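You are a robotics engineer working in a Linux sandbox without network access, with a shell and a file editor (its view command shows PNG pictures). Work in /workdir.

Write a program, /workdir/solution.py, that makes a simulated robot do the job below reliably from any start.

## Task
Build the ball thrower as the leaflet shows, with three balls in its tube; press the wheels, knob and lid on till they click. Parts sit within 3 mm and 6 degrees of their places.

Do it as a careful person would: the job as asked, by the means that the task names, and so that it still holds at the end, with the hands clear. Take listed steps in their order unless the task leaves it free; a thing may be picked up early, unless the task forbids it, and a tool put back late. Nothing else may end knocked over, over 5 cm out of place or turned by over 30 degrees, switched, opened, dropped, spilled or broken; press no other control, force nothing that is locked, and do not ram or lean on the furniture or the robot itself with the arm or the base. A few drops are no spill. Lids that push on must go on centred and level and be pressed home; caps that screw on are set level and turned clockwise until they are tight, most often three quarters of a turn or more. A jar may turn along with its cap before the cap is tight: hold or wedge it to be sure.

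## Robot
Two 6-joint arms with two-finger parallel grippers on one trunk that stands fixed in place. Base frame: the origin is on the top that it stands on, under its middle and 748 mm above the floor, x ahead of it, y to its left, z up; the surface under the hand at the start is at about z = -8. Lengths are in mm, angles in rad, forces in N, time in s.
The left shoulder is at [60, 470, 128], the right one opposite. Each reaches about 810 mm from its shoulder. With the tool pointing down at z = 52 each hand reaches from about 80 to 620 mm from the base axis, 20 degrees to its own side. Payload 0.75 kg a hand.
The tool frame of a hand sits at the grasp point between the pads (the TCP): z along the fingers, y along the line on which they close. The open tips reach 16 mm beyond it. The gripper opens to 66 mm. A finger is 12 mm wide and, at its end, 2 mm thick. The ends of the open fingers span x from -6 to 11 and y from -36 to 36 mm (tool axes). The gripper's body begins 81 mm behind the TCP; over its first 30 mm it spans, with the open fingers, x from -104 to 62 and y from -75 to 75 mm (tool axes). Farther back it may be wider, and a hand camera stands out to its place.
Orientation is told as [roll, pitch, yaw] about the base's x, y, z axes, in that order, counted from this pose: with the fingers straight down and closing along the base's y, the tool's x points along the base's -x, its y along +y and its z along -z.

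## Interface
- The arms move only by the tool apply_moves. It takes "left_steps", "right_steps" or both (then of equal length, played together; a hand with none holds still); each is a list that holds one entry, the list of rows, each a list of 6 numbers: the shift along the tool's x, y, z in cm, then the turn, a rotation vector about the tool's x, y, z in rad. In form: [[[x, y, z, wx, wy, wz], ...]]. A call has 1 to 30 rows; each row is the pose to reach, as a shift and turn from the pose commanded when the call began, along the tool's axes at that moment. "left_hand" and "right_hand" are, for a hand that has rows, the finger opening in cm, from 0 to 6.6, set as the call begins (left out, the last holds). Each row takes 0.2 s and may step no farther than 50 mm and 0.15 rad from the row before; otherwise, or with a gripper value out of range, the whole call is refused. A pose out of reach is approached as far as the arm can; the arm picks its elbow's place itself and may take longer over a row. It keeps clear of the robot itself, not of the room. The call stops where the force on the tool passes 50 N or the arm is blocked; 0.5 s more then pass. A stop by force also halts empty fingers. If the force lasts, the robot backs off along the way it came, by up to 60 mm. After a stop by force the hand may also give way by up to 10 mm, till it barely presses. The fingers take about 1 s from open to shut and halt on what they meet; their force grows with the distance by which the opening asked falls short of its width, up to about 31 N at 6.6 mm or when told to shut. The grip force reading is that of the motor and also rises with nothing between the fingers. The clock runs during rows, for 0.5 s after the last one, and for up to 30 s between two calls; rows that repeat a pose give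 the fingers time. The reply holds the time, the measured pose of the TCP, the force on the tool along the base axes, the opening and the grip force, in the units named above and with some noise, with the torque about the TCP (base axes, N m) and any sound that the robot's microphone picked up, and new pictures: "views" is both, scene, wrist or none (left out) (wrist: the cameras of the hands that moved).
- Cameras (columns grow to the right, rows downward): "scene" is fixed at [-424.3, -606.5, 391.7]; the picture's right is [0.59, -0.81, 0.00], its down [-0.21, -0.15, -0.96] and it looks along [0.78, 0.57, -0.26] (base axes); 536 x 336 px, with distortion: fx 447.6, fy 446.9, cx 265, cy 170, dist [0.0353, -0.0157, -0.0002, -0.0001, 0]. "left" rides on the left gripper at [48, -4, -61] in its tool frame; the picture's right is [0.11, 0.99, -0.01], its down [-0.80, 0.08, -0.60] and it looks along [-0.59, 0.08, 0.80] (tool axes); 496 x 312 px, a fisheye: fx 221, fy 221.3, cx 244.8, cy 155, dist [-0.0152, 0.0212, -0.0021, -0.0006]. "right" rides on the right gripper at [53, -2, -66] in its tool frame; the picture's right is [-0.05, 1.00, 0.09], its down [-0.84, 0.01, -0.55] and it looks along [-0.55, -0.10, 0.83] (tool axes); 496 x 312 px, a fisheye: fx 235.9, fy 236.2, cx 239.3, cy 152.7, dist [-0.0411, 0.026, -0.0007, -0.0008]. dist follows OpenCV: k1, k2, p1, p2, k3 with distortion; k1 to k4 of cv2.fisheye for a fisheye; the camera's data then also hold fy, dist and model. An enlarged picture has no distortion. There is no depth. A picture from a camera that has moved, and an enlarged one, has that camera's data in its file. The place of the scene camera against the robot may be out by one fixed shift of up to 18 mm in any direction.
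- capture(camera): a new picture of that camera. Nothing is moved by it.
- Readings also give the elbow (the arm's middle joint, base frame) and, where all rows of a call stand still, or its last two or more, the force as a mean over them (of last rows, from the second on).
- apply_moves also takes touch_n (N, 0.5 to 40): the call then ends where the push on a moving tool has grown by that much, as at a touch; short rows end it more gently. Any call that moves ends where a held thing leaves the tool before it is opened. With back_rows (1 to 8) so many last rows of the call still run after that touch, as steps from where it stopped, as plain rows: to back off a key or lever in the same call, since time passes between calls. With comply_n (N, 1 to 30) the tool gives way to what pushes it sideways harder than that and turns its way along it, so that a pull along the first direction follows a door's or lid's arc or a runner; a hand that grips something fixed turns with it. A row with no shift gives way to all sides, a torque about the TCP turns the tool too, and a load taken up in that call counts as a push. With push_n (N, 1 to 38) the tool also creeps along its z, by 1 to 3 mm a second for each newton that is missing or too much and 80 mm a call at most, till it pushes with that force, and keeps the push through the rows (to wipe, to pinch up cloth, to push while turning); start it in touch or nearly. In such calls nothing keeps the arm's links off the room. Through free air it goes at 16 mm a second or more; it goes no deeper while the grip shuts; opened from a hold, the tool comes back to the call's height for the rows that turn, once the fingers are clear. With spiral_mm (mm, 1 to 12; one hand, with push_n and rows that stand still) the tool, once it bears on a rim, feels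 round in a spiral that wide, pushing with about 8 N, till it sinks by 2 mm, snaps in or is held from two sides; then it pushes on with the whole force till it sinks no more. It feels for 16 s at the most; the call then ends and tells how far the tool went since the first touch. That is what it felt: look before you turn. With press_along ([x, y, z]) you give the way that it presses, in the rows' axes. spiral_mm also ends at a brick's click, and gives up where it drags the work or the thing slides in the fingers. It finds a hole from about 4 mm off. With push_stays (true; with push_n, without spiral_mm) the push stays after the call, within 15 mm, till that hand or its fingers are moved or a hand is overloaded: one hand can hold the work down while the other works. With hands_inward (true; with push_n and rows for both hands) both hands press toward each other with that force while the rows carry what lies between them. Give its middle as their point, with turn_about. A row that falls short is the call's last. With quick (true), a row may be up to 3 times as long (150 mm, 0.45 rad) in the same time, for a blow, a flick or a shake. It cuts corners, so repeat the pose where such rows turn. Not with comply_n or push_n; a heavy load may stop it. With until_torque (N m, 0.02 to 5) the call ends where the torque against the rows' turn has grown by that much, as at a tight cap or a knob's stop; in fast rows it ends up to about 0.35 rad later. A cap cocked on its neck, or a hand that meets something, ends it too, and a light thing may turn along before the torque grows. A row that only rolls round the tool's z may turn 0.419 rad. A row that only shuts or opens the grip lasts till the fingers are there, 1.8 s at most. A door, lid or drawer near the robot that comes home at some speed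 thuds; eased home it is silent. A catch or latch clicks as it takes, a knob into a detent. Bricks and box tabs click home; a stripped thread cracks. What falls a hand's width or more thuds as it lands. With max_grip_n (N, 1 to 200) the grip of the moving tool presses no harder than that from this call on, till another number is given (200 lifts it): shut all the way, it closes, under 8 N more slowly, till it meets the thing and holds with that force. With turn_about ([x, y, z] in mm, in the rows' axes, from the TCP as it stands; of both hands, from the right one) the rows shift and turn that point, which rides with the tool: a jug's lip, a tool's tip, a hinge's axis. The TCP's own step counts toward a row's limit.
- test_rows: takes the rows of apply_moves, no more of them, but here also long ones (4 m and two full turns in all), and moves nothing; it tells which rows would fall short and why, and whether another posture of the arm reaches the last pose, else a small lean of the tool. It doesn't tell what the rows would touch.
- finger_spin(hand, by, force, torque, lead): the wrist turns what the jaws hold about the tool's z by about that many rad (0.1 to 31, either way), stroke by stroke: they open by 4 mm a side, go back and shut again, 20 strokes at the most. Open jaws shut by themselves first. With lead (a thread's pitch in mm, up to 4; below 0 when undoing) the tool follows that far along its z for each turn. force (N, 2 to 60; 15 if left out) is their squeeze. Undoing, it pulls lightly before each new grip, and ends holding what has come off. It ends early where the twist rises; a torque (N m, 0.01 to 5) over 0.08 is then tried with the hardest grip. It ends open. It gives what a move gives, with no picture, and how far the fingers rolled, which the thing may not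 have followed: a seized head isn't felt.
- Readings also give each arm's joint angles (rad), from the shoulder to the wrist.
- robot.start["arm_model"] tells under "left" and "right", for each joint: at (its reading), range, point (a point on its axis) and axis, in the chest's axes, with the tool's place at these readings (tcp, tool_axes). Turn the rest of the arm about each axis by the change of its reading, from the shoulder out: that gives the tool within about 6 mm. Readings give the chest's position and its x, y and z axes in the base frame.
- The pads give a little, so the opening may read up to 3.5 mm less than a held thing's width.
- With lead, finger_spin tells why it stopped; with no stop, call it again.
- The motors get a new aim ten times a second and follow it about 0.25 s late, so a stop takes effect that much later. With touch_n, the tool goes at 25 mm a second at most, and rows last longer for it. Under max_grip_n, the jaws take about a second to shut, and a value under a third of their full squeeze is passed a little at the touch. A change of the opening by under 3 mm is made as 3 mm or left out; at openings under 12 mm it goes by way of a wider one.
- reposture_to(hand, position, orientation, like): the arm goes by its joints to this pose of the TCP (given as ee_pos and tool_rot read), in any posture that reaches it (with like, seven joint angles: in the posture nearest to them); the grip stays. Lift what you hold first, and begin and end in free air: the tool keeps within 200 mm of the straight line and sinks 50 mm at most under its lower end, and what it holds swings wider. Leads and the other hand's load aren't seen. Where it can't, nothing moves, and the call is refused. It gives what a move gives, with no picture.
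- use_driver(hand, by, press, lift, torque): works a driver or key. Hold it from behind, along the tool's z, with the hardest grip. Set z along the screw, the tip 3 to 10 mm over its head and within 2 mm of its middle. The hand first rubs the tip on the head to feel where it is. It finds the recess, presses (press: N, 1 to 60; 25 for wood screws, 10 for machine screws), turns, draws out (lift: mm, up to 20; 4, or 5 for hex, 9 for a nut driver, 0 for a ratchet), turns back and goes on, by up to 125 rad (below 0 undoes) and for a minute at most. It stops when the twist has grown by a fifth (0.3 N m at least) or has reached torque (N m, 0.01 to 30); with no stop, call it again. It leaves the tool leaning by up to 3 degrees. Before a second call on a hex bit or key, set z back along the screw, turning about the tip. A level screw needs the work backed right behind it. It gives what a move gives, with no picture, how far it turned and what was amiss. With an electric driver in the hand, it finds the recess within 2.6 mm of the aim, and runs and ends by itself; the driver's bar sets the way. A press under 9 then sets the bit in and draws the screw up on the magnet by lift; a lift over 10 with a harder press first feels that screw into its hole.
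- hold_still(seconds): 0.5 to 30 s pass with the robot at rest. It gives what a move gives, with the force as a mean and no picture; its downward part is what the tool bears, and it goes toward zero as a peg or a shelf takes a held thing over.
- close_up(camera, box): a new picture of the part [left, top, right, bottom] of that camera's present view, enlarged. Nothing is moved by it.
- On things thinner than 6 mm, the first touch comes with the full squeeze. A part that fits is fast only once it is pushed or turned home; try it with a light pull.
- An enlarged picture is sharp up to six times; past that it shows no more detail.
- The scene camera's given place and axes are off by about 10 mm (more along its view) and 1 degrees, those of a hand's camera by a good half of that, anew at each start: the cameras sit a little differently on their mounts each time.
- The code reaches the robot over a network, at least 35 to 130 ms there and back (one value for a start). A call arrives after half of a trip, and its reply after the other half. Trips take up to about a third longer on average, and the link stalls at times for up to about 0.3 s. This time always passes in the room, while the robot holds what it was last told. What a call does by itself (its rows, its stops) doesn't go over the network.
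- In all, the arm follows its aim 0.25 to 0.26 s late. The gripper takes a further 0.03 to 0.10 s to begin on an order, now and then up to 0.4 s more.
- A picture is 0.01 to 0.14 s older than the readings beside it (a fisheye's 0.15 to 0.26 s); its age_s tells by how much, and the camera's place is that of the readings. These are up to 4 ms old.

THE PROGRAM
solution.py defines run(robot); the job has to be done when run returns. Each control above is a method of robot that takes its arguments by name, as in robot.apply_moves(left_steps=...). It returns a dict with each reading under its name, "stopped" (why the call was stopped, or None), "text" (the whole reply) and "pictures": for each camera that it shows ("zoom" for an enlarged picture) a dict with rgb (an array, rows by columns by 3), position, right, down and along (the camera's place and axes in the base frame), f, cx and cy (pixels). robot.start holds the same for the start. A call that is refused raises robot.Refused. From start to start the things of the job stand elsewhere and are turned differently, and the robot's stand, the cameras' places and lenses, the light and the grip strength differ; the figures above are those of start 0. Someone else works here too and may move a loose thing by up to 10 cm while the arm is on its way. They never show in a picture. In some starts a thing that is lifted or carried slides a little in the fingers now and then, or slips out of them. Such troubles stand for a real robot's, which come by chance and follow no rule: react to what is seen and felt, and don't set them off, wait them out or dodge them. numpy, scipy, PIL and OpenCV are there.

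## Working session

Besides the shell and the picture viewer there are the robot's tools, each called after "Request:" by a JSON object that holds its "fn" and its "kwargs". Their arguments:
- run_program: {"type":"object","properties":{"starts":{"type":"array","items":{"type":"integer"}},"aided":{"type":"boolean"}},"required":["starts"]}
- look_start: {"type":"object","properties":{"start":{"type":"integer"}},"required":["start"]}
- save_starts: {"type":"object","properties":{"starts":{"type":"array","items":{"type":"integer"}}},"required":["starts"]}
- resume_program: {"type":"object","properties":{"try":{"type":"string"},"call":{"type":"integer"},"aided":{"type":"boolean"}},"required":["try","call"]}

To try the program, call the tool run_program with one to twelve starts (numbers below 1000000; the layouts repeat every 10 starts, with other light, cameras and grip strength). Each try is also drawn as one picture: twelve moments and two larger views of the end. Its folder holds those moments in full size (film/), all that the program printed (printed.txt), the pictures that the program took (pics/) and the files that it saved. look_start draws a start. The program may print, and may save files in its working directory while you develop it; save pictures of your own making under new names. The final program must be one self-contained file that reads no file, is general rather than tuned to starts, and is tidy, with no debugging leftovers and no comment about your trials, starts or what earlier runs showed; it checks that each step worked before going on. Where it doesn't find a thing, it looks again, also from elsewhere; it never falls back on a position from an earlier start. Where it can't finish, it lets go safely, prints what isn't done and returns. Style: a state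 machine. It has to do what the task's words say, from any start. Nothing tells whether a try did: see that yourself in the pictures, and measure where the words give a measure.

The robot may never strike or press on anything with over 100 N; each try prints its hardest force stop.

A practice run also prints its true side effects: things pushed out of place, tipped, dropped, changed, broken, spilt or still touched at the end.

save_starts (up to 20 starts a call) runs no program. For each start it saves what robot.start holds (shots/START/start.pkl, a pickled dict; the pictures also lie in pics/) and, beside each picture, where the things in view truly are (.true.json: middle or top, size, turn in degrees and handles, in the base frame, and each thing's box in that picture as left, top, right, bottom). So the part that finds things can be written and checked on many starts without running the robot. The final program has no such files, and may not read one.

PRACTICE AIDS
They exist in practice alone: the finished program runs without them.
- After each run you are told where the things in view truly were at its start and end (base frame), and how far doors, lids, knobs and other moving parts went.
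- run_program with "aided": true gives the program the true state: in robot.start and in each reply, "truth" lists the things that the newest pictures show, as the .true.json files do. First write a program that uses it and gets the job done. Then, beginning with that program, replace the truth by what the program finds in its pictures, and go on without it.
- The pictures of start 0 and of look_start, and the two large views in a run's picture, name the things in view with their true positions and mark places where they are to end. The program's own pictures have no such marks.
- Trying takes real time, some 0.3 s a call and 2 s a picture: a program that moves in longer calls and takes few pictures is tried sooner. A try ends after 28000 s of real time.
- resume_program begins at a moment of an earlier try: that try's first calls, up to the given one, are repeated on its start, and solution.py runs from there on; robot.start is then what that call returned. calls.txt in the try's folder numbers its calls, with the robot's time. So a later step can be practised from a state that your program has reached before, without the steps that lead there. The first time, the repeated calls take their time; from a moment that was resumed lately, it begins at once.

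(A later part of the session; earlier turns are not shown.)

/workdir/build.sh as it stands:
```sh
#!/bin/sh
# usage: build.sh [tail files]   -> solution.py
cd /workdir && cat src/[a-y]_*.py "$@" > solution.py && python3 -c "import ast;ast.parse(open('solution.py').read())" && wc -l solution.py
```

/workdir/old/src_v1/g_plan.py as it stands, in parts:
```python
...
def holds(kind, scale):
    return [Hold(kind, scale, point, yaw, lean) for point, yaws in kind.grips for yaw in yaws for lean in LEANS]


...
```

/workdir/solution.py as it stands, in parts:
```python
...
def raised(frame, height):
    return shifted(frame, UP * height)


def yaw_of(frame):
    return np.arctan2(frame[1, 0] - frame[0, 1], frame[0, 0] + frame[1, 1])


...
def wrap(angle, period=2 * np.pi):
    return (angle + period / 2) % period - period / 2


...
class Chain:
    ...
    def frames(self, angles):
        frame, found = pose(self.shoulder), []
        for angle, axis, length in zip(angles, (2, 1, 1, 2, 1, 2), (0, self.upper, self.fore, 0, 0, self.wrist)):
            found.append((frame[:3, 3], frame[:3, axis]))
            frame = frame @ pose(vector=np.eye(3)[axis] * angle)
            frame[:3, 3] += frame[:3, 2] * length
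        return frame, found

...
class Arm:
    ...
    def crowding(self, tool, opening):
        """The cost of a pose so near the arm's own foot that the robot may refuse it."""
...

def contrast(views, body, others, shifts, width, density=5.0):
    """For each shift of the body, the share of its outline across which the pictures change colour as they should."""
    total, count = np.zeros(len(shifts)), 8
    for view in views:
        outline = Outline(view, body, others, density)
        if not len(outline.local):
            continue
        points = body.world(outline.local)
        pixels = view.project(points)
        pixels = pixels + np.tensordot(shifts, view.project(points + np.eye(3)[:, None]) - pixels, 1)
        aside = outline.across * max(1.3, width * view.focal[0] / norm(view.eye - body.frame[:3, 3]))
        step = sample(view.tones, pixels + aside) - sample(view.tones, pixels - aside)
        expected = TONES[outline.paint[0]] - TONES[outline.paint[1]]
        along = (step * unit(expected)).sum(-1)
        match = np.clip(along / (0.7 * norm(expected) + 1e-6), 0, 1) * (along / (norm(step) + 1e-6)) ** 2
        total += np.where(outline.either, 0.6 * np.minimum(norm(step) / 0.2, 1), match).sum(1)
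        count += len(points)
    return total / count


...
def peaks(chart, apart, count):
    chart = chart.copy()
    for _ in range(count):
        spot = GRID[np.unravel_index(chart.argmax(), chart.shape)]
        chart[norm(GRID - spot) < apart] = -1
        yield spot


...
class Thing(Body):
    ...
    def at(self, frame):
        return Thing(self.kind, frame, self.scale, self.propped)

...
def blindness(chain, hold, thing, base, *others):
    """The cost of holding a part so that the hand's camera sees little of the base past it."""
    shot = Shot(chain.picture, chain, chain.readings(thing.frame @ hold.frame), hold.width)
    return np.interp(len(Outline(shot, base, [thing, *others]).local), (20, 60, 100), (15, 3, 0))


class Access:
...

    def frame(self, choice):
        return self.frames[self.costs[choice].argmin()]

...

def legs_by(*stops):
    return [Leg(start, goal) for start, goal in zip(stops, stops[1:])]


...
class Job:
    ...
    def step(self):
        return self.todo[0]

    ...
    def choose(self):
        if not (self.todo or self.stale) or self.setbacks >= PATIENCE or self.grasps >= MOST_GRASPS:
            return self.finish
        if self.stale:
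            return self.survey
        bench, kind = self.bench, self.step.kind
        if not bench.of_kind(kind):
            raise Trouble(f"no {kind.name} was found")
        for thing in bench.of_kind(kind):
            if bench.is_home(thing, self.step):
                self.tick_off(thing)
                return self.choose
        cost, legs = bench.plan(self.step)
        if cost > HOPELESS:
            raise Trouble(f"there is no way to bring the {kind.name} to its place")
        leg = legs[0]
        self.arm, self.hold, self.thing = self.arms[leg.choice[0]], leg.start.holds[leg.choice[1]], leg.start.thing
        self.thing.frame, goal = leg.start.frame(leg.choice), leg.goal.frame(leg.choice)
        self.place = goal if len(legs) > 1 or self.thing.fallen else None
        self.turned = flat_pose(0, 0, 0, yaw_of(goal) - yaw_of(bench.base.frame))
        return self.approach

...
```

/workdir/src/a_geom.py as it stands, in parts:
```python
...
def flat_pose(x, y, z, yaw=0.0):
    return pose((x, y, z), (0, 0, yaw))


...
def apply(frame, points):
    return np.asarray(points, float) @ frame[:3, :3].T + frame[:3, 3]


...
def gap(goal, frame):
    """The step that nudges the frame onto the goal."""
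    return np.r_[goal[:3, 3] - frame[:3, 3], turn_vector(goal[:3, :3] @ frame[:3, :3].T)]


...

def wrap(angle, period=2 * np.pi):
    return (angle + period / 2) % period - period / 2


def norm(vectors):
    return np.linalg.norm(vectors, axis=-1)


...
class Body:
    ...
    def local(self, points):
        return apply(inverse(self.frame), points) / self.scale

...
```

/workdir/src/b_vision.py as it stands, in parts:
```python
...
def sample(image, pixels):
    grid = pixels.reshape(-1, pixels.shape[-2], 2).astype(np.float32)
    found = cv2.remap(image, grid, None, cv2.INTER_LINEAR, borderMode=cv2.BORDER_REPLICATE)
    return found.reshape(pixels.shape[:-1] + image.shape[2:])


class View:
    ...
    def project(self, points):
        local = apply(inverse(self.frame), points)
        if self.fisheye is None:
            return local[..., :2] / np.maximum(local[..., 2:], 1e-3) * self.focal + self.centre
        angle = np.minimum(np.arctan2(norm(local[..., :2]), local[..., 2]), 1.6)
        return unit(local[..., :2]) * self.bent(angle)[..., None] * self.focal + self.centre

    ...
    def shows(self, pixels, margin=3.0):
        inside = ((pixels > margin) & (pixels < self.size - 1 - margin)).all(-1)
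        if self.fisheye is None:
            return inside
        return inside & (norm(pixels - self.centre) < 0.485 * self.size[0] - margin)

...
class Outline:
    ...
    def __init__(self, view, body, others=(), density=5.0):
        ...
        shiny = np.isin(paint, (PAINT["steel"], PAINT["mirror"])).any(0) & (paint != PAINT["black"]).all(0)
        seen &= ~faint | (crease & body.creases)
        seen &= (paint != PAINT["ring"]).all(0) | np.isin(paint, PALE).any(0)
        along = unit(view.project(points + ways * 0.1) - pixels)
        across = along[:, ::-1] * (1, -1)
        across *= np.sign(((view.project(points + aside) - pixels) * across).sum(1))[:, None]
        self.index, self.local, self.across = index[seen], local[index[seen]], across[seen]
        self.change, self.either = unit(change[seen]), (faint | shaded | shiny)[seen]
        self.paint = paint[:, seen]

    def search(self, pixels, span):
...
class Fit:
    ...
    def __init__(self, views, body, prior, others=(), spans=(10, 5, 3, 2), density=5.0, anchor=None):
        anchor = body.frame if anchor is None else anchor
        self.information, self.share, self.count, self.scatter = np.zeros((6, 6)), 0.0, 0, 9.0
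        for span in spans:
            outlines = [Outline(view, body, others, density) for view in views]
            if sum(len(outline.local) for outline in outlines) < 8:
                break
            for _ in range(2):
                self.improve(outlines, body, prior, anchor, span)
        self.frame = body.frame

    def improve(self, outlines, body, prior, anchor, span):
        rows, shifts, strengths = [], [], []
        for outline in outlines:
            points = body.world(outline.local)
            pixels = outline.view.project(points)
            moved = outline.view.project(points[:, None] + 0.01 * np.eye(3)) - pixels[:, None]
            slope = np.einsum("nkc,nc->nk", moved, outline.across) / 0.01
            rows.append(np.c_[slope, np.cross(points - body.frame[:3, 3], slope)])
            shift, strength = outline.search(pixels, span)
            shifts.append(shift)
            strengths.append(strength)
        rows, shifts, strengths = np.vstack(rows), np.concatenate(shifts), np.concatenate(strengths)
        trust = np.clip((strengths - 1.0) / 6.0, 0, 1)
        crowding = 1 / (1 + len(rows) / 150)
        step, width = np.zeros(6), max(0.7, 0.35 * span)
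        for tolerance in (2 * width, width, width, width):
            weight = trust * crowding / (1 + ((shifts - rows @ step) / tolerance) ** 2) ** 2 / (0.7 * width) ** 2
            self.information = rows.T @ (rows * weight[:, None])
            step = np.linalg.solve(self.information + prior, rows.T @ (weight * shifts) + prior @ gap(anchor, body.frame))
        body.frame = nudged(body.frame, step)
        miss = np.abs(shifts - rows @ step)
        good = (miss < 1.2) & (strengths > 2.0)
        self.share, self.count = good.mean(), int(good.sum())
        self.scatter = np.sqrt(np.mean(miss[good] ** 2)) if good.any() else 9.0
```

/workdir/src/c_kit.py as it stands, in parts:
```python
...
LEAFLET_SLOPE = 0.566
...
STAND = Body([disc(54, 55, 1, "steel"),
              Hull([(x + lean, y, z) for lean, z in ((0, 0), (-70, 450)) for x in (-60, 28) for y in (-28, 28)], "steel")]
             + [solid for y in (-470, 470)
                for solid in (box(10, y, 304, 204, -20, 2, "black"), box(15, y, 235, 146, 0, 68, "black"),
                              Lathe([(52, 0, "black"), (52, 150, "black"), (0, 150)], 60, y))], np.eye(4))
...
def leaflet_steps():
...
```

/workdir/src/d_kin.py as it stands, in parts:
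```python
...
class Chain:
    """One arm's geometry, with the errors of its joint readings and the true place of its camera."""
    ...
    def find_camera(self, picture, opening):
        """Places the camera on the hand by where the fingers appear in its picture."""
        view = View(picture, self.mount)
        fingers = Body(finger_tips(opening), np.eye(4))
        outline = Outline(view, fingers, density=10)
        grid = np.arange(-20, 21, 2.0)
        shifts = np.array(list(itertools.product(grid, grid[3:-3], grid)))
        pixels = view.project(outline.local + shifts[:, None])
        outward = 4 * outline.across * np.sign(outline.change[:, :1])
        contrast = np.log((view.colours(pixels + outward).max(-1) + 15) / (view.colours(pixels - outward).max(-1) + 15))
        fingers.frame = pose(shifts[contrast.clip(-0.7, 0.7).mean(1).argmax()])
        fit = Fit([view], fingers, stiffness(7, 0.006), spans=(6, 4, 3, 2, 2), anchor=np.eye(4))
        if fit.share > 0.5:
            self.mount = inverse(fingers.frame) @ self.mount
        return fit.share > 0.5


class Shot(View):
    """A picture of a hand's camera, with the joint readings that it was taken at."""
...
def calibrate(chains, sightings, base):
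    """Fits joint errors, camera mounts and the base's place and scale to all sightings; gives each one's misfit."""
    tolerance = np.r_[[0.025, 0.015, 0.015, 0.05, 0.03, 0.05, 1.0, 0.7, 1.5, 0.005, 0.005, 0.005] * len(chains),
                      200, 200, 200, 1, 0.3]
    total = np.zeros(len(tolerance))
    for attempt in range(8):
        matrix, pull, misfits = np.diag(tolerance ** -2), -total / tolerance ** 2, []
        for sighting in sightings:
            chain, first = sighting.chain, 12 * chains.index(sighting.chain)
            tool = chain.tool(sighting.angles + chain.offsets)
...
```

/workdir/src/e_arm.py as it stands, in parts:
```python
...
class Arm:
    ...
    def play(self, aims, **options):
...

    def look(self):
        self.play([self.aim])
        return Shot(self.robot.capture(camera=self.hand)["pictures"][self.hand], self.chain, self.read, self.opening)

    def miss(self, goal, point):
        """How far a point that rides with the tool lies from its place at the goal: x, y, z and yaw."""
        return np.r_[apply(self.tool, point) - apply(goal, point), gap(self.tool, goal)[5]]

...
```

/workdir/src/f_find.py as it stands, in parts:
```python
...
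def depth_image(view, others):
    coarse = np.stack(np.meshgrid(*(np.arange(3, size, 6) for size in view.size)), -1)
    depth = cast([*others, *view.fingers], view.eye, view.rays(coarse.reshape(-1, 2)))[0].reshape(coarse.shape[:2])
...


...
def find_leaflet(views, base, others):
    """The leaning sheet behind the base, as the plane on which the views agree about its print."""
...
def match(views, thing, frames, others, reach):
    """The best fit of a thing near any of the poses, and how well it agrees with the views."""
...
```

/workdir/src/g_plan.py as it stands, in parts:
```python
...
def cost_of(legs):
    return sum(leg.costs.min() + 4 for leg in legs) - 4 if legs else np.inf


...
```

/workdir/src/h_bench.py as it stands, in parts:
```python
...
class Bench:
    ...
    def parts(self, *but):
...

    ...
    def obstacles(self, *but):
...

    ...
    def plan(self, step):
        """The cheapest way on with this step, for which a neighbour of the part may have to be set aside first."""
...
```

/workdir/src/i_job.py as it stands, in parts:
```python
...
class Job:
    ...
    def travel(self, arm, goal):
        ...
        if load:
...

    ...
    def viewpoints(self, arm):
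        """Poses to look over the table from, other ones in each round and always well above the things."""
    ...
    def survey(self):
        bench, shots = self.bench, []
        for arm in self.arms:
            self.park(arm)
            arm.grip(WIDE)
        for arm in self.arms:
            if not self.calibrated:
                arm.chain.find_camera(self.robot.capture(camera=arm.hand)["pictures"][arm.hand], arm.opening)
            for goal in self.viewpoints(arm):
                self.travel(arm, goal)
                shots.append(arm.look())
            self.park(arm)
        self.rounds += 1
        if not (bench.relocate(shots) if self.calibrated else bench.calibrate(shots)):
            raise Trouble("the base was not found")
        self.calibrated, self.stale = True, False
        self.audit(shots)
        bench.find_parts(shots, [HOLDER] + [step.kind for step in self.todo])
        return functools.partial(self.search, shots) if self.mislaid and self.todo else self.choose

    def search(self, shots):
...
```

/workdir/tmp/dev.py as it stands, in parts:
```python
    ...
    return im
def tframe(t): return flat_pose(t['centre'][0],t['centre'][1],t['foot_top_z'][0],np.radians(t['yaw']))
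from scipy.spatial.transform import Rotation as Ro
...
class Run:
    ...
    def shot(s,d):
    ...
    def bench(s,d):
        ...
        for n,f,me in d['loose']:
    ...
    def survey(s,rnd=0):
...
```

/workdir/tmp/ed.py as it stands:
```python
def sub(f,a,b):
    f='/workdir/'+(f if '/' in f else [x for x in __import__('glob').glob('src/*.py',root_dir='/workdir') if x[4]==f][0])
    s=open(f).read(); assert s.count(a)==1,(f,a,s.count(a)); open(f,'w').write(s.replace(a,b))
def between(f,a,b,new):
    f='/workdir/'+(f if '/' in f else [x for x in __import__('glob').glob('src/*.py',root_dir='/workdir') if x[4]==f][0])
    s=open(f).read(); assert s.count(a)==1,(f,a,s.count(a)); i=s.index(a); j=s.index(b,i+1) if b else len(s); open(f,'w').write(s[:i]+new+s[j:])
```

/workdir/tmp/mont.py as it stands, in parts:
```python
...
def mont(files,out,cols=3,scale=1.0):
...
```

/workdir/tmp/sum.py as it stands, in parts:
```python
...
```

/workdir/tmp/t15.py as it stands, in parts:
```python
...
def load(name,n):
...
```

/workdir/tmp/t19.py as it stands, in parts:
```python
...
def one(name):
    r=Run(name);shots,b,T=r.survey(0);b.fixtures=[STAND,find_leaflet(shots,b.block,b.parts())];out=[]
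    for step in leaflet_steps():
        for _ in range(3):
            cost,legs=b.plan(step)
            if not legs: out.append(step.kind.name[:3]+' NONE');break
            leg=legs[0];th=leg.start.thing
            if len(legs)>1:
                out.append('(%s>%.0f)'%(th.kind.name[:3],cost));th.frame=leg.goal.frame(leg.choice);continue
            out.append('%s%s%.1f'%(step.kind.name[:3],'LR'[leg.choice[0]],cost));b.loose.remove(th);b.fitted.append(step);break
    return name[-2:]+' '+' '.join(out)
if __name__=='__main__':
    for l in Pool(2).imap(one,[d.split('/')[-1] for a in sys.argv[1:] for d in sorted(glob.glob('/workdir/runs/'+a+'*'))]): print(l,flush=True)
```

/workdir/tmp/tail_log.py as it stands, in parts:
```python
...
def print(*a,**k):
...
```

```bash
cd /workdir && python3 tmp/sum.py 015 016 018 032 034 035 | python3 -c "
import sys,re
for l in sys.stdin:
    w=l.split();s=[x for x in w[1:-1] if re.search(r'!\d+S',x) and not re.match(r'[a-z]{1,2}>?\d*[w~]*d',x)]
    if s: print(w[0],len(w)-2,'balls',sum(x.startswith('o') for x in w),s)
"; for f in runs/035*/log.txt; do grep -B3 -A4 "left the tool" $f | grep -v "PRINT\|fit base" | cut -c1-140 | head -40; done | head -60
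```

```text
31 21 balls 3 ['ch!96S', 'gu!826S']
39 17 balls 0 ['mo!217S', 'mo!313S', 'mo!413S']
43 14 balls 0 ['ch!96S', 'gu!658S']
46 16 balls 6 ['o!839S', 'o!932S', 'o!1025S', 'o!1117S', 'o!1207S']
50 21 balls 3 ['ba!1046S', 'ba>!1252S']
52 15 balls 0 ['ba!860S']
53 12 balls 0 ['ra!521S']
55 19 balls 6 ['o!963S', 'o!1139S', 'o!1355S', 'o!1450S']
59 15 balls 4 ['o!723S']
60 33 balls 5 ['ch!96S', 'o!2497S', 'li!3620S']
62 24 balls 3 ['mo!540S', 'li!2638SKIP']
64 23 balls 5 ['ra>!630S!632S']
69 20 balls 3 ['ba!783S', 'li>!2140S']
71 29 balls 3 ['li!1979S']
75 29 balls 4 ['ch!106S', 'ra>!1040S']
77 27 balls 3 ['ch!104S', 'o!3541!4153!4772SKIP']
80 29 balls 3 ['mo!165S', 'gu!1010S', 'ba>!1445S', 'li!2212S']
82 16 balls 3 ['ba>!686S']
88 18 balls 3 ['ba!646S', 'ba>!766S']
753   match [.3 .2 -1.9 -.0 -.0 -.0] 0.52
756   fit ball [.1 -.1 -.3] [-.0 -.0 -.0] 1.00 46 agree 0.67
772   lower [.5 -.7 .4 -3.5] entry 28 F 1.2
788   TEXT grasp ['stopped in row 1 (left hand): the held thing left the tool; the commanded pose is now the measured one']
800   pinch 41 38 calls 28
802   fit ball [-.4 -.2 .9] [-.0 .0 -.0] 0.66 39 agree 0.77 [.6 1.2 .1] 4
807   fit ball [-.1 -.3 .7] [-.0 .0 .0] 0.67 38 agree 0.80 [.6 1.4 -.4] 4
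807   fit ball [-.1 -.2 .7] [-.5 .2 .0] 0.67 38 agree 0.80
142   fit motor [-.3 -.1 .3] [.0 -2.1 .0] 0.73 111 agree 0.71
160   lower [1.4 .1 .5 -1.7] entry 38 F .9
164   fit motor [-.2 .2 -.9] [-.5 -13.4 .0] 0.75 153 agree 0.76 [-3.4 -1.3 1.7] 0
165   TEXT seat ['stopped in row 5 (right hand): the held thing left the tool; the commanded pose is now the measured one']
237 SURVEY 1.066 [301 39 -4.8] wheel[269 -232 3.6] wheel[387 -188 4.7] guard[489 -219 41] ramp[185 431 23] ball[378 270 26] ball[401 334 26]
256  IDENT motor 4 0.76 [168 -284 28] up [.0 .0 1.0]  true [-3.9 -3.4 4.0] 0
273  IDENT motor 4 0.76 [151 -184 28] up [.0 -.0 1.0]  true [-3.9 -3.7 3.6] 0
275 == motor right  lean 0.12  t 582
--
991   fit guard [-.2 -.0 .0] [.1 2.6 .2] 1.00 83 agree 0.90
1005   lower [.9 .2 1.1 5.6] entry 17.0 F 1.7
1009   fit guard [-.3 .5 -.2] [-3.0 -1.8 2.6] 0.98 86 agree 0.89 [5.3 2.4 2.8] 0
1010   TEXT seat ['heard: thud', 'stopped in row 8 (right hand): the held thing left the tool; the commanded pose is now the measured one']
1011   MOVED red wheel guard [510 -181 8.0] tilt 90 from [493 -216 39]
1083 SURVEY 1.066 [301 40 -4.8] ball[378 270 26] ball[401 334 26] ball[411 375 25] holder[409 344 2.0] lid[243 282 4.4] battery[383 -254 22]
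1100  IDENT guard 4 0.82 [507 -183 11.2] up [1.0 -.0 .0]  true [-3.2 -2.3 3.2] 90
1100 plan 6.9 1
--
1424   fit battery [-.2 .4 .1] [-.3 1.9 -.0] 0.98 88 agree 0.83 [-.4 -5.5 1.4] 0
1440   lower [.1 -.0 .6 -4.2] entry 26 F 1.1
1444   fit battery [-.0 .3 -.2] [1.0 4.7 -.1] 0.96 90 agree 0.84 [6.7 -1.0 1.0] 1
1445   TEXT set_down ['stopped in row 7 (right hand): the held thing left the tool; the commanded pose is now the measured one']
1446   MOVED battery pack [75 -93 7.0] tilt 90 from [137 -52 20]
1521 SURVEY 1.066 [301 38 -4.8] ball[378 269 27] ball[401 333 27] ball[411 375 25] holder[401 322 3.0] lid[243 282 4.9] tube[141 172 65]
1542  IDENT battery 4 0.83 [71 -96 8.6] up [-.0 1.0 -.0]  true [-3.8 -3.5 1.6] 90
1543 plan 4.6 1
--
2194   fit lid [.1 .2 -.2] [.6 -1.0 -.1] 0.96 74 agree 0.88
2207   lower [-.3 .2 1.6 -.2] entry 15.5 F .8
2211   fit lid [-.5 -.1 -.2] [-.2 -1.9 .0] 0.92 86 agree 0.84 [-3.5 1.2 2.6] 0
2212   TEXT seat ['heard: thud', 'stopped in row 18 (left hand): the held thing left the tool; the commanded pose is now the measured one']
2213   MOVED blue tube lid [245 333 2.0] tilt 180 from [247 286 2.0]
2288 SURVEY 1.066 [302 40 -4.8] holder[407 343 2.2] lid[242 329 4.9]
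2306  IDENT lid 4 0.83 [242 330 4.2] up [-.0 -.0 -1.0]  true [-2.8 -3.1 2.2] 180
2309 plan 13.7 2
666   fit battery [-.1 .3 -.0] [-.1 -1.1 .3] 0.92 69 agree 0.73
681   lower [-.8 -1.2 -.7 .3] entry 24 F 1.1
685   fit battery [-.5 .4 .3] [.3 -.2 .2] 0.95 72 agree 0.66 [.2 2.6 .8] 0
686   TEXT set_down ['stopped in row 5 (right hand): the held thing left the tool; the commanded pose is now the measured one']
687   MOVED battery pack [188 -178 22] tilt 0 from [190 -168 22]
759 SURVEY 0.954 [322 35 -2.9] ball[469 272 25] ball[458 204 24] ball[481 340 25] holder[469 272 4.0] lid[317 274 6.0] battery[190 -177 22] 
776  IDENT battery 4 0.81 [190 -177 23] up [-.0 .0 1.0]  true [2.2 1.1 1.3] 0
780 plan 5.2 2
894   match [.0 .3 -5.6 .0 .0 -.0] 0.86
897   fit ball [.0 -.7 -.4] [-.0 -.0 -.0] 1.00 46 agree 0.87
913   lower [.5 -1.3 .3 -1.1] entry 27 F .9
943   TEXT grasp ['stopped in row 1 (left hand): the held thing left the tool; the commanded pose is now the measured one']
950   TEXT grasp ['stopped in row 1 (left hand): the held thing left the tool; the commanded pose is now the measured one']
957   TEXT grasp ['stopped in row 1 (left hand): the held thing left the tool; the commanded pose is now the measured one']
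971   TEXT grasp ['stopped in row 1 (left hand): the held thing left the tool; the commanded pose is now the measured one']
976   pinch 40 35 calls 63
978   fit ball [1.0 -1.1 -.5] [-.0 -.0 .0] 0.48 24 agree 0.69 [2.6 2.2 -3.5] 9
```

```bash
cd /workdir && for f in runs/03[45]*/log.txt; do echo ${f:14:2} $(grep -h "pinch" $f | awk '{printf "%s>%s/%s ", $3,$4,$6}') $(grep -c "TEXT grasp" $f); done; grep -h "heard" runs/035*/log.txt | grep -o "TEXT [a-z_]* \['heard: [a-z, ]*" | sort | uniq -c; grep -h " push " runs/035*/log.txt | awk '{print $NF}' | tr -d ']' | sort -n | tail -3
```

```text
70 43>42/7 43>42/7 43>42/7 43>42/7 43>42/7 0
71 42>39/14 42>39/14 42>39/14 0
72 0
73 37>34/21 37>34/28 37>34/21 37>34/21 0
74 40>39/14 40>40/7 40>38/14 0
75 37>36/14 37>35/21 37>36/21 1
76 38>36/14 38>36/14 38>36/14 0
77 40>38/14 40>38/14 40>39/14 0
78 41>38/28 41>38/21 1
79 40>38/14 40>37/21 40>39/14 0
80 43>41/21 43>41/21 43>41/14 0
81 42>39/28 42>39/21 42>39/21 0
82 38>35/21 38>35/21 38>35/28 0
83 37>36/14 37>36/14 37>35/14 0
84 40>35/63 40>40/21 40>36/56 5
85 37>34/21 37>34/21 37>34/21 0
86 38>36/14 38>37/14 38>36/7 0
87 40>37/21 40>37/21 40>37/21 0
88 41>41/14 41>41/7 41>41/14 0
89 40>36/42 40>36/49 40>38/28 4
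     44 TEXT press ['heard: snap
      3 TEXT seat ['heard: snap
     19 TEXT seat ['heard: thud
30
31
34
```

```bash
cd /workdir/tmp && cat > t27.py <<'E'
from dev import *
ims=[]
for name in sys.argv[1:]:
    r=Run(name);T={t['name']:t for d in r.S for t in d['truth'] or []};t=[v for k,v in T.items() if 'leaflet' in k][0]
    w,h=t['size'][0],t['size'][2];F=flat_pose(t['centre'][0],t['centre'][1],t['foot_top_z'][0],np.radians(t['yaw']+90))
    y,z=np.meshgrid(np.linspace(w/2,-w/2,500),np.linspace(h,0,350));P=apply(F,np.stack([(z-h/2)*LEAFLET_SLOPE-21,y,z],-1))
    out=np.zeros((350,500,3));bw=np.zeros((350,500));
    for d in r.S[:140]:
        s=r.shot(d);px=s.project(P);dep=depth_image(s,r.bench(d)[0].obstacles()[:1]+[x.bulk for x in r.bench(d)[0].parts()])
        gx,gy=np.gradient(px,axis=1),np.gradient(px,axis=0);res=np.abs(gx[...,0]*gy[...,1]-gx[...,1]*gy[...,0])/np.maximum(np.maximum(norm(gx),norm(gy)),1e-6)
        wt=res*s.shows(px)*(sample(dep,px)>norm(P-s.eye))*(d['held'] is None)
        m=wt>bw*1.1;out[m]=sample(s.rgb,px)[m];bw[m]=wt[m]
    im=np.clip(out*200/np.percentile(out,90),0,255).astype(np.uint8)[:,:,::-1].copy();cv2.putText(im,name[-2:],(2,345),0,.6,(0,0,255),2);ims.append(im)
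mont(ims,'m.png',3)
E
time python3 t27.py 035_start78 035_start79 035_start80 035_start81 035_start82 035_start83 035_start85 035_start86 035_start88
```

```text
real	1m19.490s
user	1m17.499s
sys	0m2.111s
```

View /workdir/tmp/m.png

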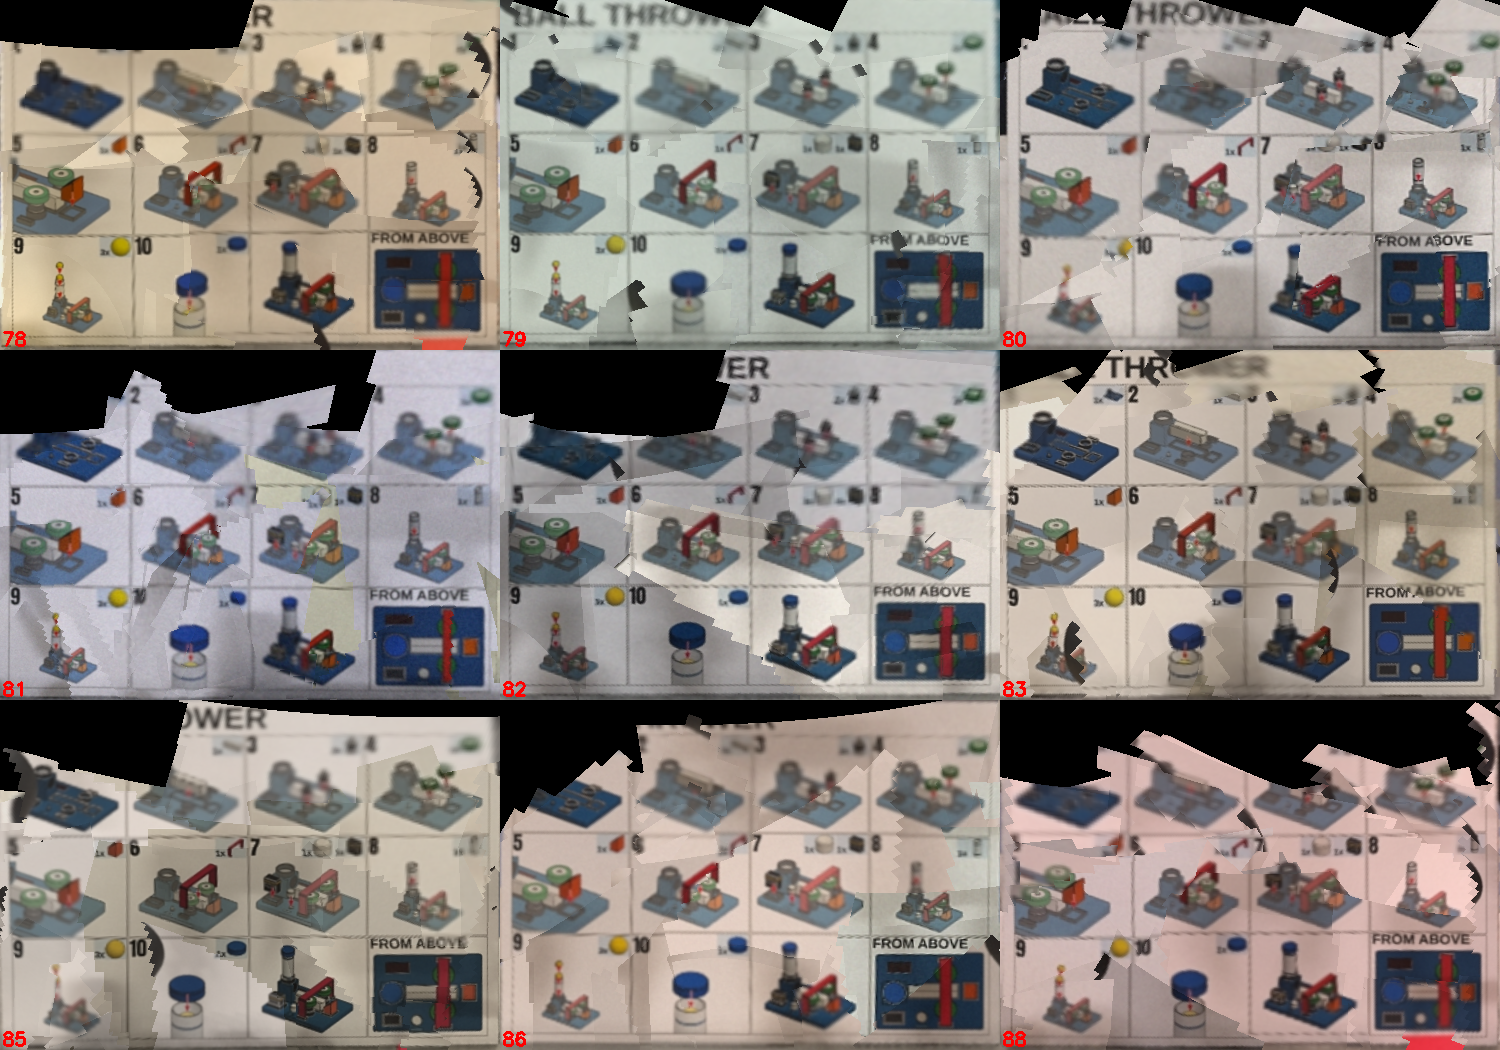

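```bash
cd /workdir/tmp; python3 - <<'E'
from ed import *
between('g','    def frame(self, choice):','def legs_by','''    def confirm(self, arm, hold, turn_number):
        """Looks more closely at one choice; tells whether its cost stands."""
        index, frame, arm, hold = (arm, hold, turn_number), self.frames[turn_number], self.arms[arm], self.holds[hold]
        if index in self.confirmed:
            return True
        extra = arm.crowding(frame @ hold.frame, hold.opening)
        if self.scene:
            extra += blindness(arm.chain, hold, self.thing.at(raised(frame, 35)), *self.scene)
        self.costs[index] += extra
        self.least = self.costs.min(2)
        self.confirmed.add(index)
        return extra == 0


class Leg:
    """One arm taking a thing from one pose to another."""

    def __init__(self, start, goal):
        self.start, self.goal = start, goal

    @property
    def costs(self):
        return self.start.least + self.goal.least

    @property
    def choice(self):
        """The numbers of the arm, the hold and the turn at either end, such that the thing is not swung round needlessly."""
        arm, hold = where_least(self.costs)
        swing = np.maximum(-np.einsum("sij,gij->sg", self.start.frames[:, :3, :3], self.goal.frames[:, :3, :3]), 0)
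        return arm, hold, *where_least(self.start.costs[arm, hold][:, None] + self.goal.costs[arm, hold] + swing)

    def confirm(self):
        arm, hold, first, last = self.choice
        return self.start.confirm(arm, hold, first) and self.goal.confirm(arm, hold, last)


''')
sub('f','''def contrast(views''','''def where_least(values):
    return np.unravel_index(values.argmin(), values.shape)


def contrast(views''')
sub('f','GRID[np.unravel_index(chart.argmax(), chart.shape)]','GRID[where_least(-chart)]')
between('i','        leg = legs[0]\n','        self.place = goal if len','''        leg, (arm, hold, first, last) = legs[0], legs[0].choice
        self.arm, self.hold, self.thing = self.arms[arm], leg.start.holds[hold], leg.start.thing
        self.thing.frame, goal = leg.start.frames[first], leg.goal.frames[last]
''')
s=open('t19.py').read()
s=s.replace("th.frame=leg.goal.frame(leg.choice)","th.frame=leg.goal.frames[leg.choice[3]]").replace("'LR'[leg.choice[0]],cost))","'LR'[leg.choice[0]],cost)+('/%.0f'%np.degrees(wrap(yaw_of(leg.goal.frames[leg.choice[3]])-yaw_of(leg.start.frames[leg.choice[2]]))) if not step.kind.round else ''))")
open('t19.py','w').write(s)
E
python3 t19.py 035_start8; cd ..; ./build.sh; python3 - <<'E'
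import ast,re,collections
s=open('/workdir/solution.py').read();t=ast.parse(s)
defs=[n.name for n in ast.walk(t) if isinstance(n,(ast.FunctionDef,ast.ClassDef))]+[x.id for n in t.body if isinstance(n,ast.Assign) for tt in n.targets for x in ast.walk(tt) if isinstance(x,ast.Name)]
loads=collections.Counter([n.id for n in ast.walk(t) if isinstance(n,ast.Name) and isinstance(n.ctx,ast.Load)]+[n.attr for n in ast.walk(t) if isinstance(n,ast.Attribute) and isinstance(n.ctx,ast.Load)])
print('unused',[d for d in defs if not loads[d] and not d.startswith('__')])
print('attrs',{n.attr for n in ast.walk(t) if isinstance(n,ast.Attribute) and isinstance(n.ctx,ast.Store) and not loads[n.attr]})
for f in ast.walk(t):
    if isinstance(f,ast.FunctionDef):
        ld={n.id for n in ast.walk(f) if isinstance(n,ast.Name) and isinstance(n.ctx,ast.Load)}
        u=({n.id for n in ast.walk(f) if isinstance(n,ast.Name) and isinstance(n.ctx,ast.Store)}|{a.arg for a in f.args.args})-ld-{'_','self'}
        if u: print(f.name,u)
print(max(map(len,s.split('\n'))),sum(len(l)>120 for l in s.split('\n')),[c for c in re.findall(r'"(\w+)": \(',s) if s.count('"%s"'%c)<2])
E
```

```text
80 chuL0.8/-49 motR0.7 motR0.6 wheR1.1 wheR1.2 ramL10.5/-109 guaR0.7/108 knoL1.6 (bat>5) batL1.1/89 tubL0.6 balL2.5 balL2.5 balL3.0 lidL2.4
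81 chuL1.3/5 motL1.1 motR0.6 wheR1.4 wheR1.1 ramR1.3/8 guaR1.1/-87 knoL1.7 batL1.2/-25 tubL0.6 balL2.6 balL2.7 balL2.9 lidL2.2
82 chuL0.8/177 motR0.9 motL0.8 wheR1.1 wheR1.4 ramR1.0/11 guaR0.8/-110 knoL2.3 (bat>5) batL0.8/25 tubL0.6 balL4.3 balL4.5 balL4.6 lidL1.2
83 chuL0.9/117 motR0.7 motL0.8 wheR0.9 wheR0.9 (ram>6) ramR1.0/-108 guaR0.7/-107 knoL2.3 (bat>6) batL0.8/72 tubL0.6 balL3.3 balL3.4 balL3.8 lidL1.2
84 chuL0.8/15 motL0.8 motR0.9 wheR2.9 wheR1.5 ramL3.4/84 guaR2.5/-107 knoL1.9 (bat>5) batL0.9/35 tubL0.6 balL3.3 balL4.0 balL4.2 lidL2.5
85 chuL1.0/-178 motR0.8 motR0.7 wheR1.1 wheR1.1 (ram>7) ramR1.0/-1 guaR0.7/-78 knoL2.3 batR3.7/80 tubL0.6 balL5.1 balL5.8 balL5.9 lidL1.4
86 chuL1.0/-5 motR0.7 motR0.9 wheR1.0 wheR1.0 ramR1.1/-18 guaR2.7/-49 knoL2.3 batL1.8/-29 tubL0.6 balL3.5 balL3.7 balL3.7 lidL1.2
87 chuL1.2/-31 motL0.6 motR1.6 wheR3.0 wheR2.3 ramR1.4/-27 guaR4.4/-102 knoL4.2 batL1.4/35 tubL0.6 balL3.8 balL3.8 balL3.9 lidL1.7
88 chuL1.3/-11 motR0.6 motR0.6 wheR1.1 wheR1.3 ramR1.6/-177 guaR0.6/-98 knoL1.7 batL0.9/-3 tubL0.6 balL3.5 balL3.6 balL3.7 lidL2.0
89 chuL1.3/28 motL0.8 motR0.7 wheR1.3 wheR1.2 ramR0.9/-40 guaR0.9/-108 knoL1.9 batL1.7/-10 tubL0.6 balL2.8 balL2.9 balL3.1 lidL1.6
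1918 solution.py
unused ['wrap']
attrs {'scatter'}
edges {'eye'}
138 58 []
```

```bash
cd /workdir/tmp && cat > t28.py <<'E'
from dev import *
for name,k in(('035_start82',0),('035_start85',0),('035_start83',0),('035_start80',5)):
    r=Run(name);shots,b,T=r.survey(0);b.fixtures=[STAND,find_leaflet(shots,b.block,b.parts())];S=leaflet_steps();b.fitted=S[:k];b.loose=[t for t in b.loose if t.kind not in [s.kind for s in S[:k]]]
    cost,legs=b.plan(S[k]);l=legs[0];a,h,s,g=l.choice
    print(name,cost,l.choice,l.start.costs[a,h],l.goal.costs[a,h],'best per turn',l.start.costs[a].min(0),l.goal.costs[a].min(0),l.start.holds[h].frame[:3,2:].T.ravel())
E
python3 t28.py | sed 's/np.int64//g'
```

```text
035_start82 0.8465375878551873 ((0), (0), (0), (1)) [0.18 1.8 ] [2.04 0.66] best per turn [0.18 1.24] [0.63 0.66] [ 0.    0.   -1.    1.    0.   29.99]
035_start85 0.9632009827535004 ((0), (6), (0), (1)) [0.22 2.05] [ inf 0.74] best per turn [0.18 1.96] [2.07 0.74] [-0.12  0.   -0.99  2.07  0.   29.2 ]
035_start83 0.8815019183586967 ((0), (0), (0), (1)) [0.2  0.29] [2.72 0.68] best per turn [0.2  0.29] [0.66 0.68] [ 0.    0.   -1.    1.    0.   29.32]
035_start80 10.514387166861045 ((0), (1), (0), (0)) [8.58] [1.93] best per turn [6.47] [0.88] [ 0.12  0.   -0.99  2.05  0.   35.71]
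```

```bash
cd /workdir && f=$(ls shots/*/pics/*scene*.true.json | head -1); python3 -c "
import json,sys
d=json.load(open('$f'));d=d if isinstance(d,list) else d.get('things',d)
for t in d:
    if any(k in t['name'] for k in('chute','base','batt','knob')): print(t)
"
```

```text
{'name': 'thrower base', 'centre': [305.0, 43.0, 60.0], 'size': [288.0, 214.0, 135.0], 'yaw': -91.0, 'tilt': 0, 'foot_top_z': [-8.0, 127.0], 'box': [155, 157, 305, 251]}
{'name': 'white ball chute', 'centre': [82.0, 229.0, 13.0], 'size': [128.0, 36.0, 42.0], 'yaw': -42.0, 'tilt': 0, 'foot_top_z': [-8.0, 34.0], 'box': [64, 211, 117, 238]}
{'name': 'battery pack', 'centre': [387.0, -252.0, 20.0], 'size': [51.0, 30.0, 56.0], 'yaw': -168.0, 'tilt': 0, 'foot_top_z': [-8.0, 48.0], 'box': [352, 212, 372, 246]}
{'name': 'white speed knob', 'centre': [171.0, 237.0, 3.0], 'size': [30.0, 30.0, 21.0], 'yaw': -53.0, 'tilt': 0, 'foot_top_z': [-8.0, 14.0]}
```

```bash
cd /workdir/tmp && python3 - <<'E'
from ed import *
s=open('/workdir/src/g_plan.py').read()
if 'def costs(self):' in s:
    between('g','''    @property
    def costs(self):''','''    def confirm(self):
        arm, hold, first''','''    @property
    def cost(self):
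        return (self.start.least + self.goal.least).min()

    @property
    def choice(self):
        """The numbers of the arm, the hold and the turn at either end, such that the thing is not swung round needlessly."""
        swing = np.maximum(-np.einsum("sij,gij->sg", self.start.frames[:, :3, :3], self.goal.frames[:, :3, :3]), 0)
        return where_least(self.start.costs[..., None] + self.goal.costs[..., None, :] + 2 * swing)

''')
    sub('g','leg.costs.min() + 4','leg.cost + 4')
    sub('g','np.maximum(-np.einsum("sij,gij->sg", self.start.frames[:, :3, :3], self.goal.frames[:, :3, :3]), 0)','np.maximum(1 - np.einsum("sij,gij->sg", self.start.frames[:, :3, :3], self.goal.frames[:, :3, :3]), 0)')
    sub('g','+ 2 * swing)','+ swing ** 2 / 2)')
    between('a','def wrap(angle','def norm','')
    sub('b','self.information, self.share, self.count, self.scatter = np.zeros((6, 6)), 0.0, 0, 9.0','self.information, self.share, self.count = np.zeros((6, 6)), 0.0, 0')
    sub('b','''        self.scatter = np.sqrt(np.mean(miss[good] ** 2)) if good.any() else 9.0
''','')
    sub('b','''        miss = np.abs(shifts - rows @ step)
        good = (miss < 1.2) & (strengths > 2.0)
''','''        good = (np.abs(shifts - rows @ step) < 1.2) & (strengths > 2.0)
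''')
    open('dev.py','a').write('def wrap(a,p=2*np.pi): return (a+p/2)%p-p/2\n')
E
python3 t19.py 035_start8; grep -n "\.index\b\|misfits\|find_camera\|Bench.block\|fisheye is None" ../src/*.py | cut -c1-170
```

```text
80 chuL0.8/-49 motR0.7 motR0.6 wheR1.1 wheR1.2 ramL10.5/-109 guaR0.7/-72 knoL1.6 (bat>5) batL1.1/89 tubL0.6 balL2.5 balL2.5 balL3.0 lidL2.4
81 chuL1.3/5 motL1.1 motR0.6 wheR1.4 wheR1.1 ramR1.3/8 guaR1.1/-87 knoL1.7 batL1.2/-25 tubL0.6 balL2.6 balL2.7 balL2.9 lidL2.2
82 chuL0.8/-3 motR0.9 motL0.8 wheR1.1 wheR1.4 ramR1.0/11 guaR0.8/70 knoL2.3 (bat>5) batL0.8/25 tubL0.6 balL4.3 balL4.5 balL4.6 lidL1.2
83 chuL0.9/-63 motR0.7 motL0.8 wheR0.9 wheR0.9 (ram>6) ramR1.0/-108 guaR0.7/73 knoL2.3 (bat>6) batL0.8/72 tubL0.6 balL3.3 balL3.4 balL3.8 lidL1.2
84 chuL0.8/15 motL0.8 motR0.9 wheR2.9 wheR1.5 ramL3.4/84 guaR2.5/73 knoL1.9 (bat>5) batL0.9/35 tubL0.6 balL3.3 balL4.0 balL4.2 lidL2.1
85 chuR1.0/2 motR0.8 motR0.7 wheR1.1 wheR1.1 (ram>7) ramR1.0/-1 guaR0.7/-78 knoL2.3 batR3.7/80 tubL0.6 balL5.1 balL5.8 balL5.9 lidL1.4
86 chuL1.0/-5 motR0.7 motR0.9 wheR1.0 wheR1.0 ramR1.1/-18 guaR2.7/-49 knoL2.3 batL1.8/-29 tubL0.6 balL3.5 balL3.7 balL3.7 lidL1.2
87 chuL1.2/-31 motL0.6 motR1.6 wheR3.0 wheR2.3 ramR1.4/-27 guaR4.4/-102 knoL4.2 batL1.4/35 tubL0.6 balL3.8 balL3.8 balL3.9 lidL1.7
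88 chuL1.3/-11 motR0.6 motR0.6 wheR1.1 wheR1.3 ramR1.6/-177 guaR0.6/82 knoL1.7 batL0.9/-3 tubL0.6 balL3.5 balL3.6 balL3.7 lidL2.0
89 chuL1.3/28 motL0.8 motR0.7 wheR1.3 wheR1.2 ramR0.9/-40 guaR0.9/-108 knoL1.9 batL1.7/-10 tubL0.6 balL2.8 balL2.9 balL3.1 lidL1.6
../src/b_vision.py:32:        self.centre = np.array([picture["cx"], picture["cy"]], float) - (0.0 if self.fisheye is None else 0.5)
../src/b_vision.py:49:        if self.fisheye is None:
../src/b_vision.py:56:        if self.fisheye is None:
../src/b_vision.py:66:        if self.fisheye is None:
../src/b_vision.py:116:        self.index, self.local, self.across = index[seen], local[index[seen]], across[seen]
../src/d_kin.py:84:    def find_camera(self, picture, opening):
../src/d_kin.py:132:        matrix, pull, misfits = np.diag(tolerance ** -2), -total / tolerance ** 2, []
../src/d_kin.py:134:            chain, first = sighting.chain, 12 * chains.index(sighting.chain)
../src/d_kin.py:147:            misfits.append(np.sqrt(error @ sighting.weight @ error / 6))
../src/d_kin.py:148:            weight = sighting.weight / (1 + (misfits[-1] / max(2.0, 100 / 3 ** attempt)) ** 2)
../src/d_kin.py:155:    return np.array(misfits)
../src/i_job.py:195:                arm.chain.find_camera(self.robot.capture(camera=arm.hand)["pictures"][arm.hand], arm.opening)
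```

```bash
cd /workdir/tmp && python3 - <<'E'
from ed import *
sub('g','np.maximum(1 - np.einsum(','np.maximum(0.3 - np.einsum(')
sub('g','+ swing ** 2 / 2)','+ 1.5 * swing)')
sub('b','self.index, self.local, self.across = index[seen], local[index[seen]], across[seen]','self.local, self.across, self.paint = local[index[seen]], across[seen], paint[:, seen]')
sub('b','''        self.paint = paint[:, seen]
''','')
sub('d','''to all sightings; gives each one's misfit."""''','''to all sightings."""''')
sub('d','matrix, pull, misfits = np.diag(tolerance ** -2), -total / tolerance ** 2, []','matrix, pull = np.diag(tolerance ** -2), -total / tolerance ** 2')
sub('d','''            misfits.append(np.sqrt(error @ sighting.weight @ error / 6))
            weight = sighting.weight / (1 + (misfits[-1] /''','''            misfit = np.sqrt(error @ sighting.weight @ error / 6)
            weight = sighting.weight / (1 + (misfit /''')
sub('d','''    return np.array(misfits)
''','')
sub('d','''by where the fingers appear in its picture."""''','''by where the fingers appear in its picture; tells whether they were found."""''')
sub('i','''            if not self.calibrated:
                arm.chain.find_camera(self.robot.capture(camera=arm.hand)["pictures"][arm.hand], arm.opening)
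            for goal in self.viewpoints(arm):
                self.travel(arm, goal)
''','''            mounted = self.calibrated
            for goal in self.viewpoints(arm):
                mounted = mounted or arm.chain.find_camera(arm.picture(), arm.opening)
                self.travel(arm, goal)
''')
sub('e','''    def look(self):
        self.play([self.aim])
        return Shot(self.robot.capture(camera=self.hand)["pictures"][self.hand], self.chain, self.read, self.opening)
''','''    def picture(self):
        return self.robot.capture(camera=self.hand)["pictures"][self.hand]

    def look(self):
        self.play([self.aim])
        return Shot(self.picture(), self.chain, self.read, self.opening)
''')
E
cat > t29.py <<'E'
from dev import *
import dev
from multiprocessing import Pool
F=Fit;rec=[]
class Fit2(F):
    def __init__(s,*a,**k): F.__init__(s,*a,**k);rec.append(s.share)
dev.Fit=Fit2
def one(name):
    r=Run(name);out=[]
    for h in('left','right'):
        used=r.chains[h].mount;ds=[]
        for d in [d for d in r.S if d['hand']==h][:3]:
            c=Chain(r.start,h);c.find_camera({**d['pic'],'rgb':cv2.imread(r.files[d['n']])[:,:,::-1]},d['opening']);ds.append('%.2f/%.1f'%(rec[-1],norm(gap(c.mount,used)[:3])))
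        out.append(' '.join(ds))
    return (name[-2:]+' '+' | '.join(out)).replace('0.','.')
if __name__=='__main__':
    for l in Pool(2).imap(one,[d.split('/')[-1] for a in sys.argv[1:] for d in sorted(glob.glob('/workdir/runs/'+a+'*'))]): print(l,flush=True)
E
python3 t29.py 034 035; python3 t19.py 035_start8 | cut -c1-110
```

```text
70 .67/.9 .69/.8 .68/.9 | .67/.8 .69/.9 .71/.9
71 .68/.7 .67/.9 .69/.8 | .71/1.1 .67/1.0 .72/1.0
72 .70/.3 .68/.3 .69/.3 | .67/.8 .67/.7 .66/.8
73 .61/.4 .67/.4 .70/.4 | .68/.1 .63/.1 .67/.1
74 .66/1.0 .69/.9 .67/1.0 | .70/.8 .70/.7 .71/.8
75 .67/1.7 .68/1.7 .68/1.7 | .70/1.0 .69/1.0 .66/1.0
76 .71/1.4 .67/1.4 .73/1.4 | .73/1.5 .67/1.5 .70/1.5
77 .69/.9 .68/.9 .69/.9 | .69/.5 .66/.6 .66/.5
78 .69/1.1 .63/1.0 .65/1.1 | .70/1.0 .66/1.0 .65/1.0
79 .68/.8 .67/.8 .68/.8 | .71/.9 .71/.7 .66/.8
80 .64/.8 .66/.7 .67/.7 | .72/.5 .71/.6 .69/.5
81 .69/1.0 .70/1.0 .68/1.0 | .69/1.0 .68/1.0 .68/1.0
82 .71/.3 .66/.3 .69/.4 | .67/.7 .69/.6 .70/.7
83 .69/.4 .67/.4 .69/.4 | .71/.4 .71/.3 .72/.4
84 .65/.9 .66/.8 .70/.8 | .71/.8 .71/.8 .73/.7
85 .71/1.8 .71/1.8 .72/1.8 | .70/.6 .70/.6 .68/.6
86 .68/1.8 .68/1.8 .68/1.8 | .69/1.0 .63/1.0 .68/1.1
87 .70/1.1 .69/1.1 .71/1.0 | .71/.7 .70/.7 .71/.6
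88 .69/1.2 .62/1.1 .67/1.2 | .71/.9 .64/.9 .71/.9
89 .71/.7 .64/.7 .69/.6 | .75/.8 .69/.8 .71/.7
80 chuL0.8/-49 motR0.7 motR0.6 wheR1.1 wheR1.2 ramL10.5/-109 guaR0.7/108 knoL1.6 (bat>5) batL1.1/89 tubL0.6 ba
81 chuL1.3/5 motL1.1 motR0.6 wheR1.4 wheR1.1 ramR1.3/8 guaR1.1/-87 knoL1.7 batL1.2/-25 tubL0.6 balL2.6 balL2.7
82 chuL0.8/-3 motR0.9 motL0.8 wheR1.1 wheR1.4 ramR1.0/11 guaR0.8/-110 knoL2.3 (bat>5) batL0.8/25 tubL0.6 balL4
83 chuL0.9/-63 motR0.7 motL0.8 wheR0.9 wheR0.9 (ram>6) ramR1.0/-108 guaR0.7/-107 knoL2.3 (bat>6) batL0.8/72 tu
84 chuL0.8/15 motL0.8 motR0.9 wheR2.9 wheR1.5 ramL3.4/84 guaR2.5/-107 knoL1.9 (bat>5) batL0.9/35 tubL0.6 balL3
85 chuR1.0/2 motR0.8 motR0.7 wheR1.1 wheR1.1 (ram>7) ramR1.0/-1 guaR0.7/-78 knoL2.3 batR3.7/80 tubL0.6 balL5.1
86 chuL1.0/-5 motR0.7 motR0.9 wheR1.0 wheR1.0 ramR1.1/-18 guaR2.7/-49 knoL2.3 batL1.8/-29 tubL0.6 balL3.5 balL
87 chuL1.2/-31 motL0.6 motR1.6 wheR3.0 wheR2.3 ramR1.4/-27 guaR4.4/-102 knoL4.2 batL1.4/35 tubL0.6 balL3.8 bal
88 chuL1.3/-11 motR0.6 motR0.6 wheR1.1 wheR1.3 ramR1.6/-177 guaR0.6/-98 knoL1.7 batL0.9/-3 tubL0.6 balL3.5 bal
89 chuL1.3/28 motL0.8 motR0.7 wheR1.3 wheR1.2 ramR0.9/-40 guaR0.9/-108 knoL1.9 batL1.7/-10 tubL0.6 balL2.8 bal
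```

```bash
cd /workdir && ./build.sh tmp/tail_log.py; ls runs | tail -2
```

```text
2017 solution.py
035_start88
035_start89
```

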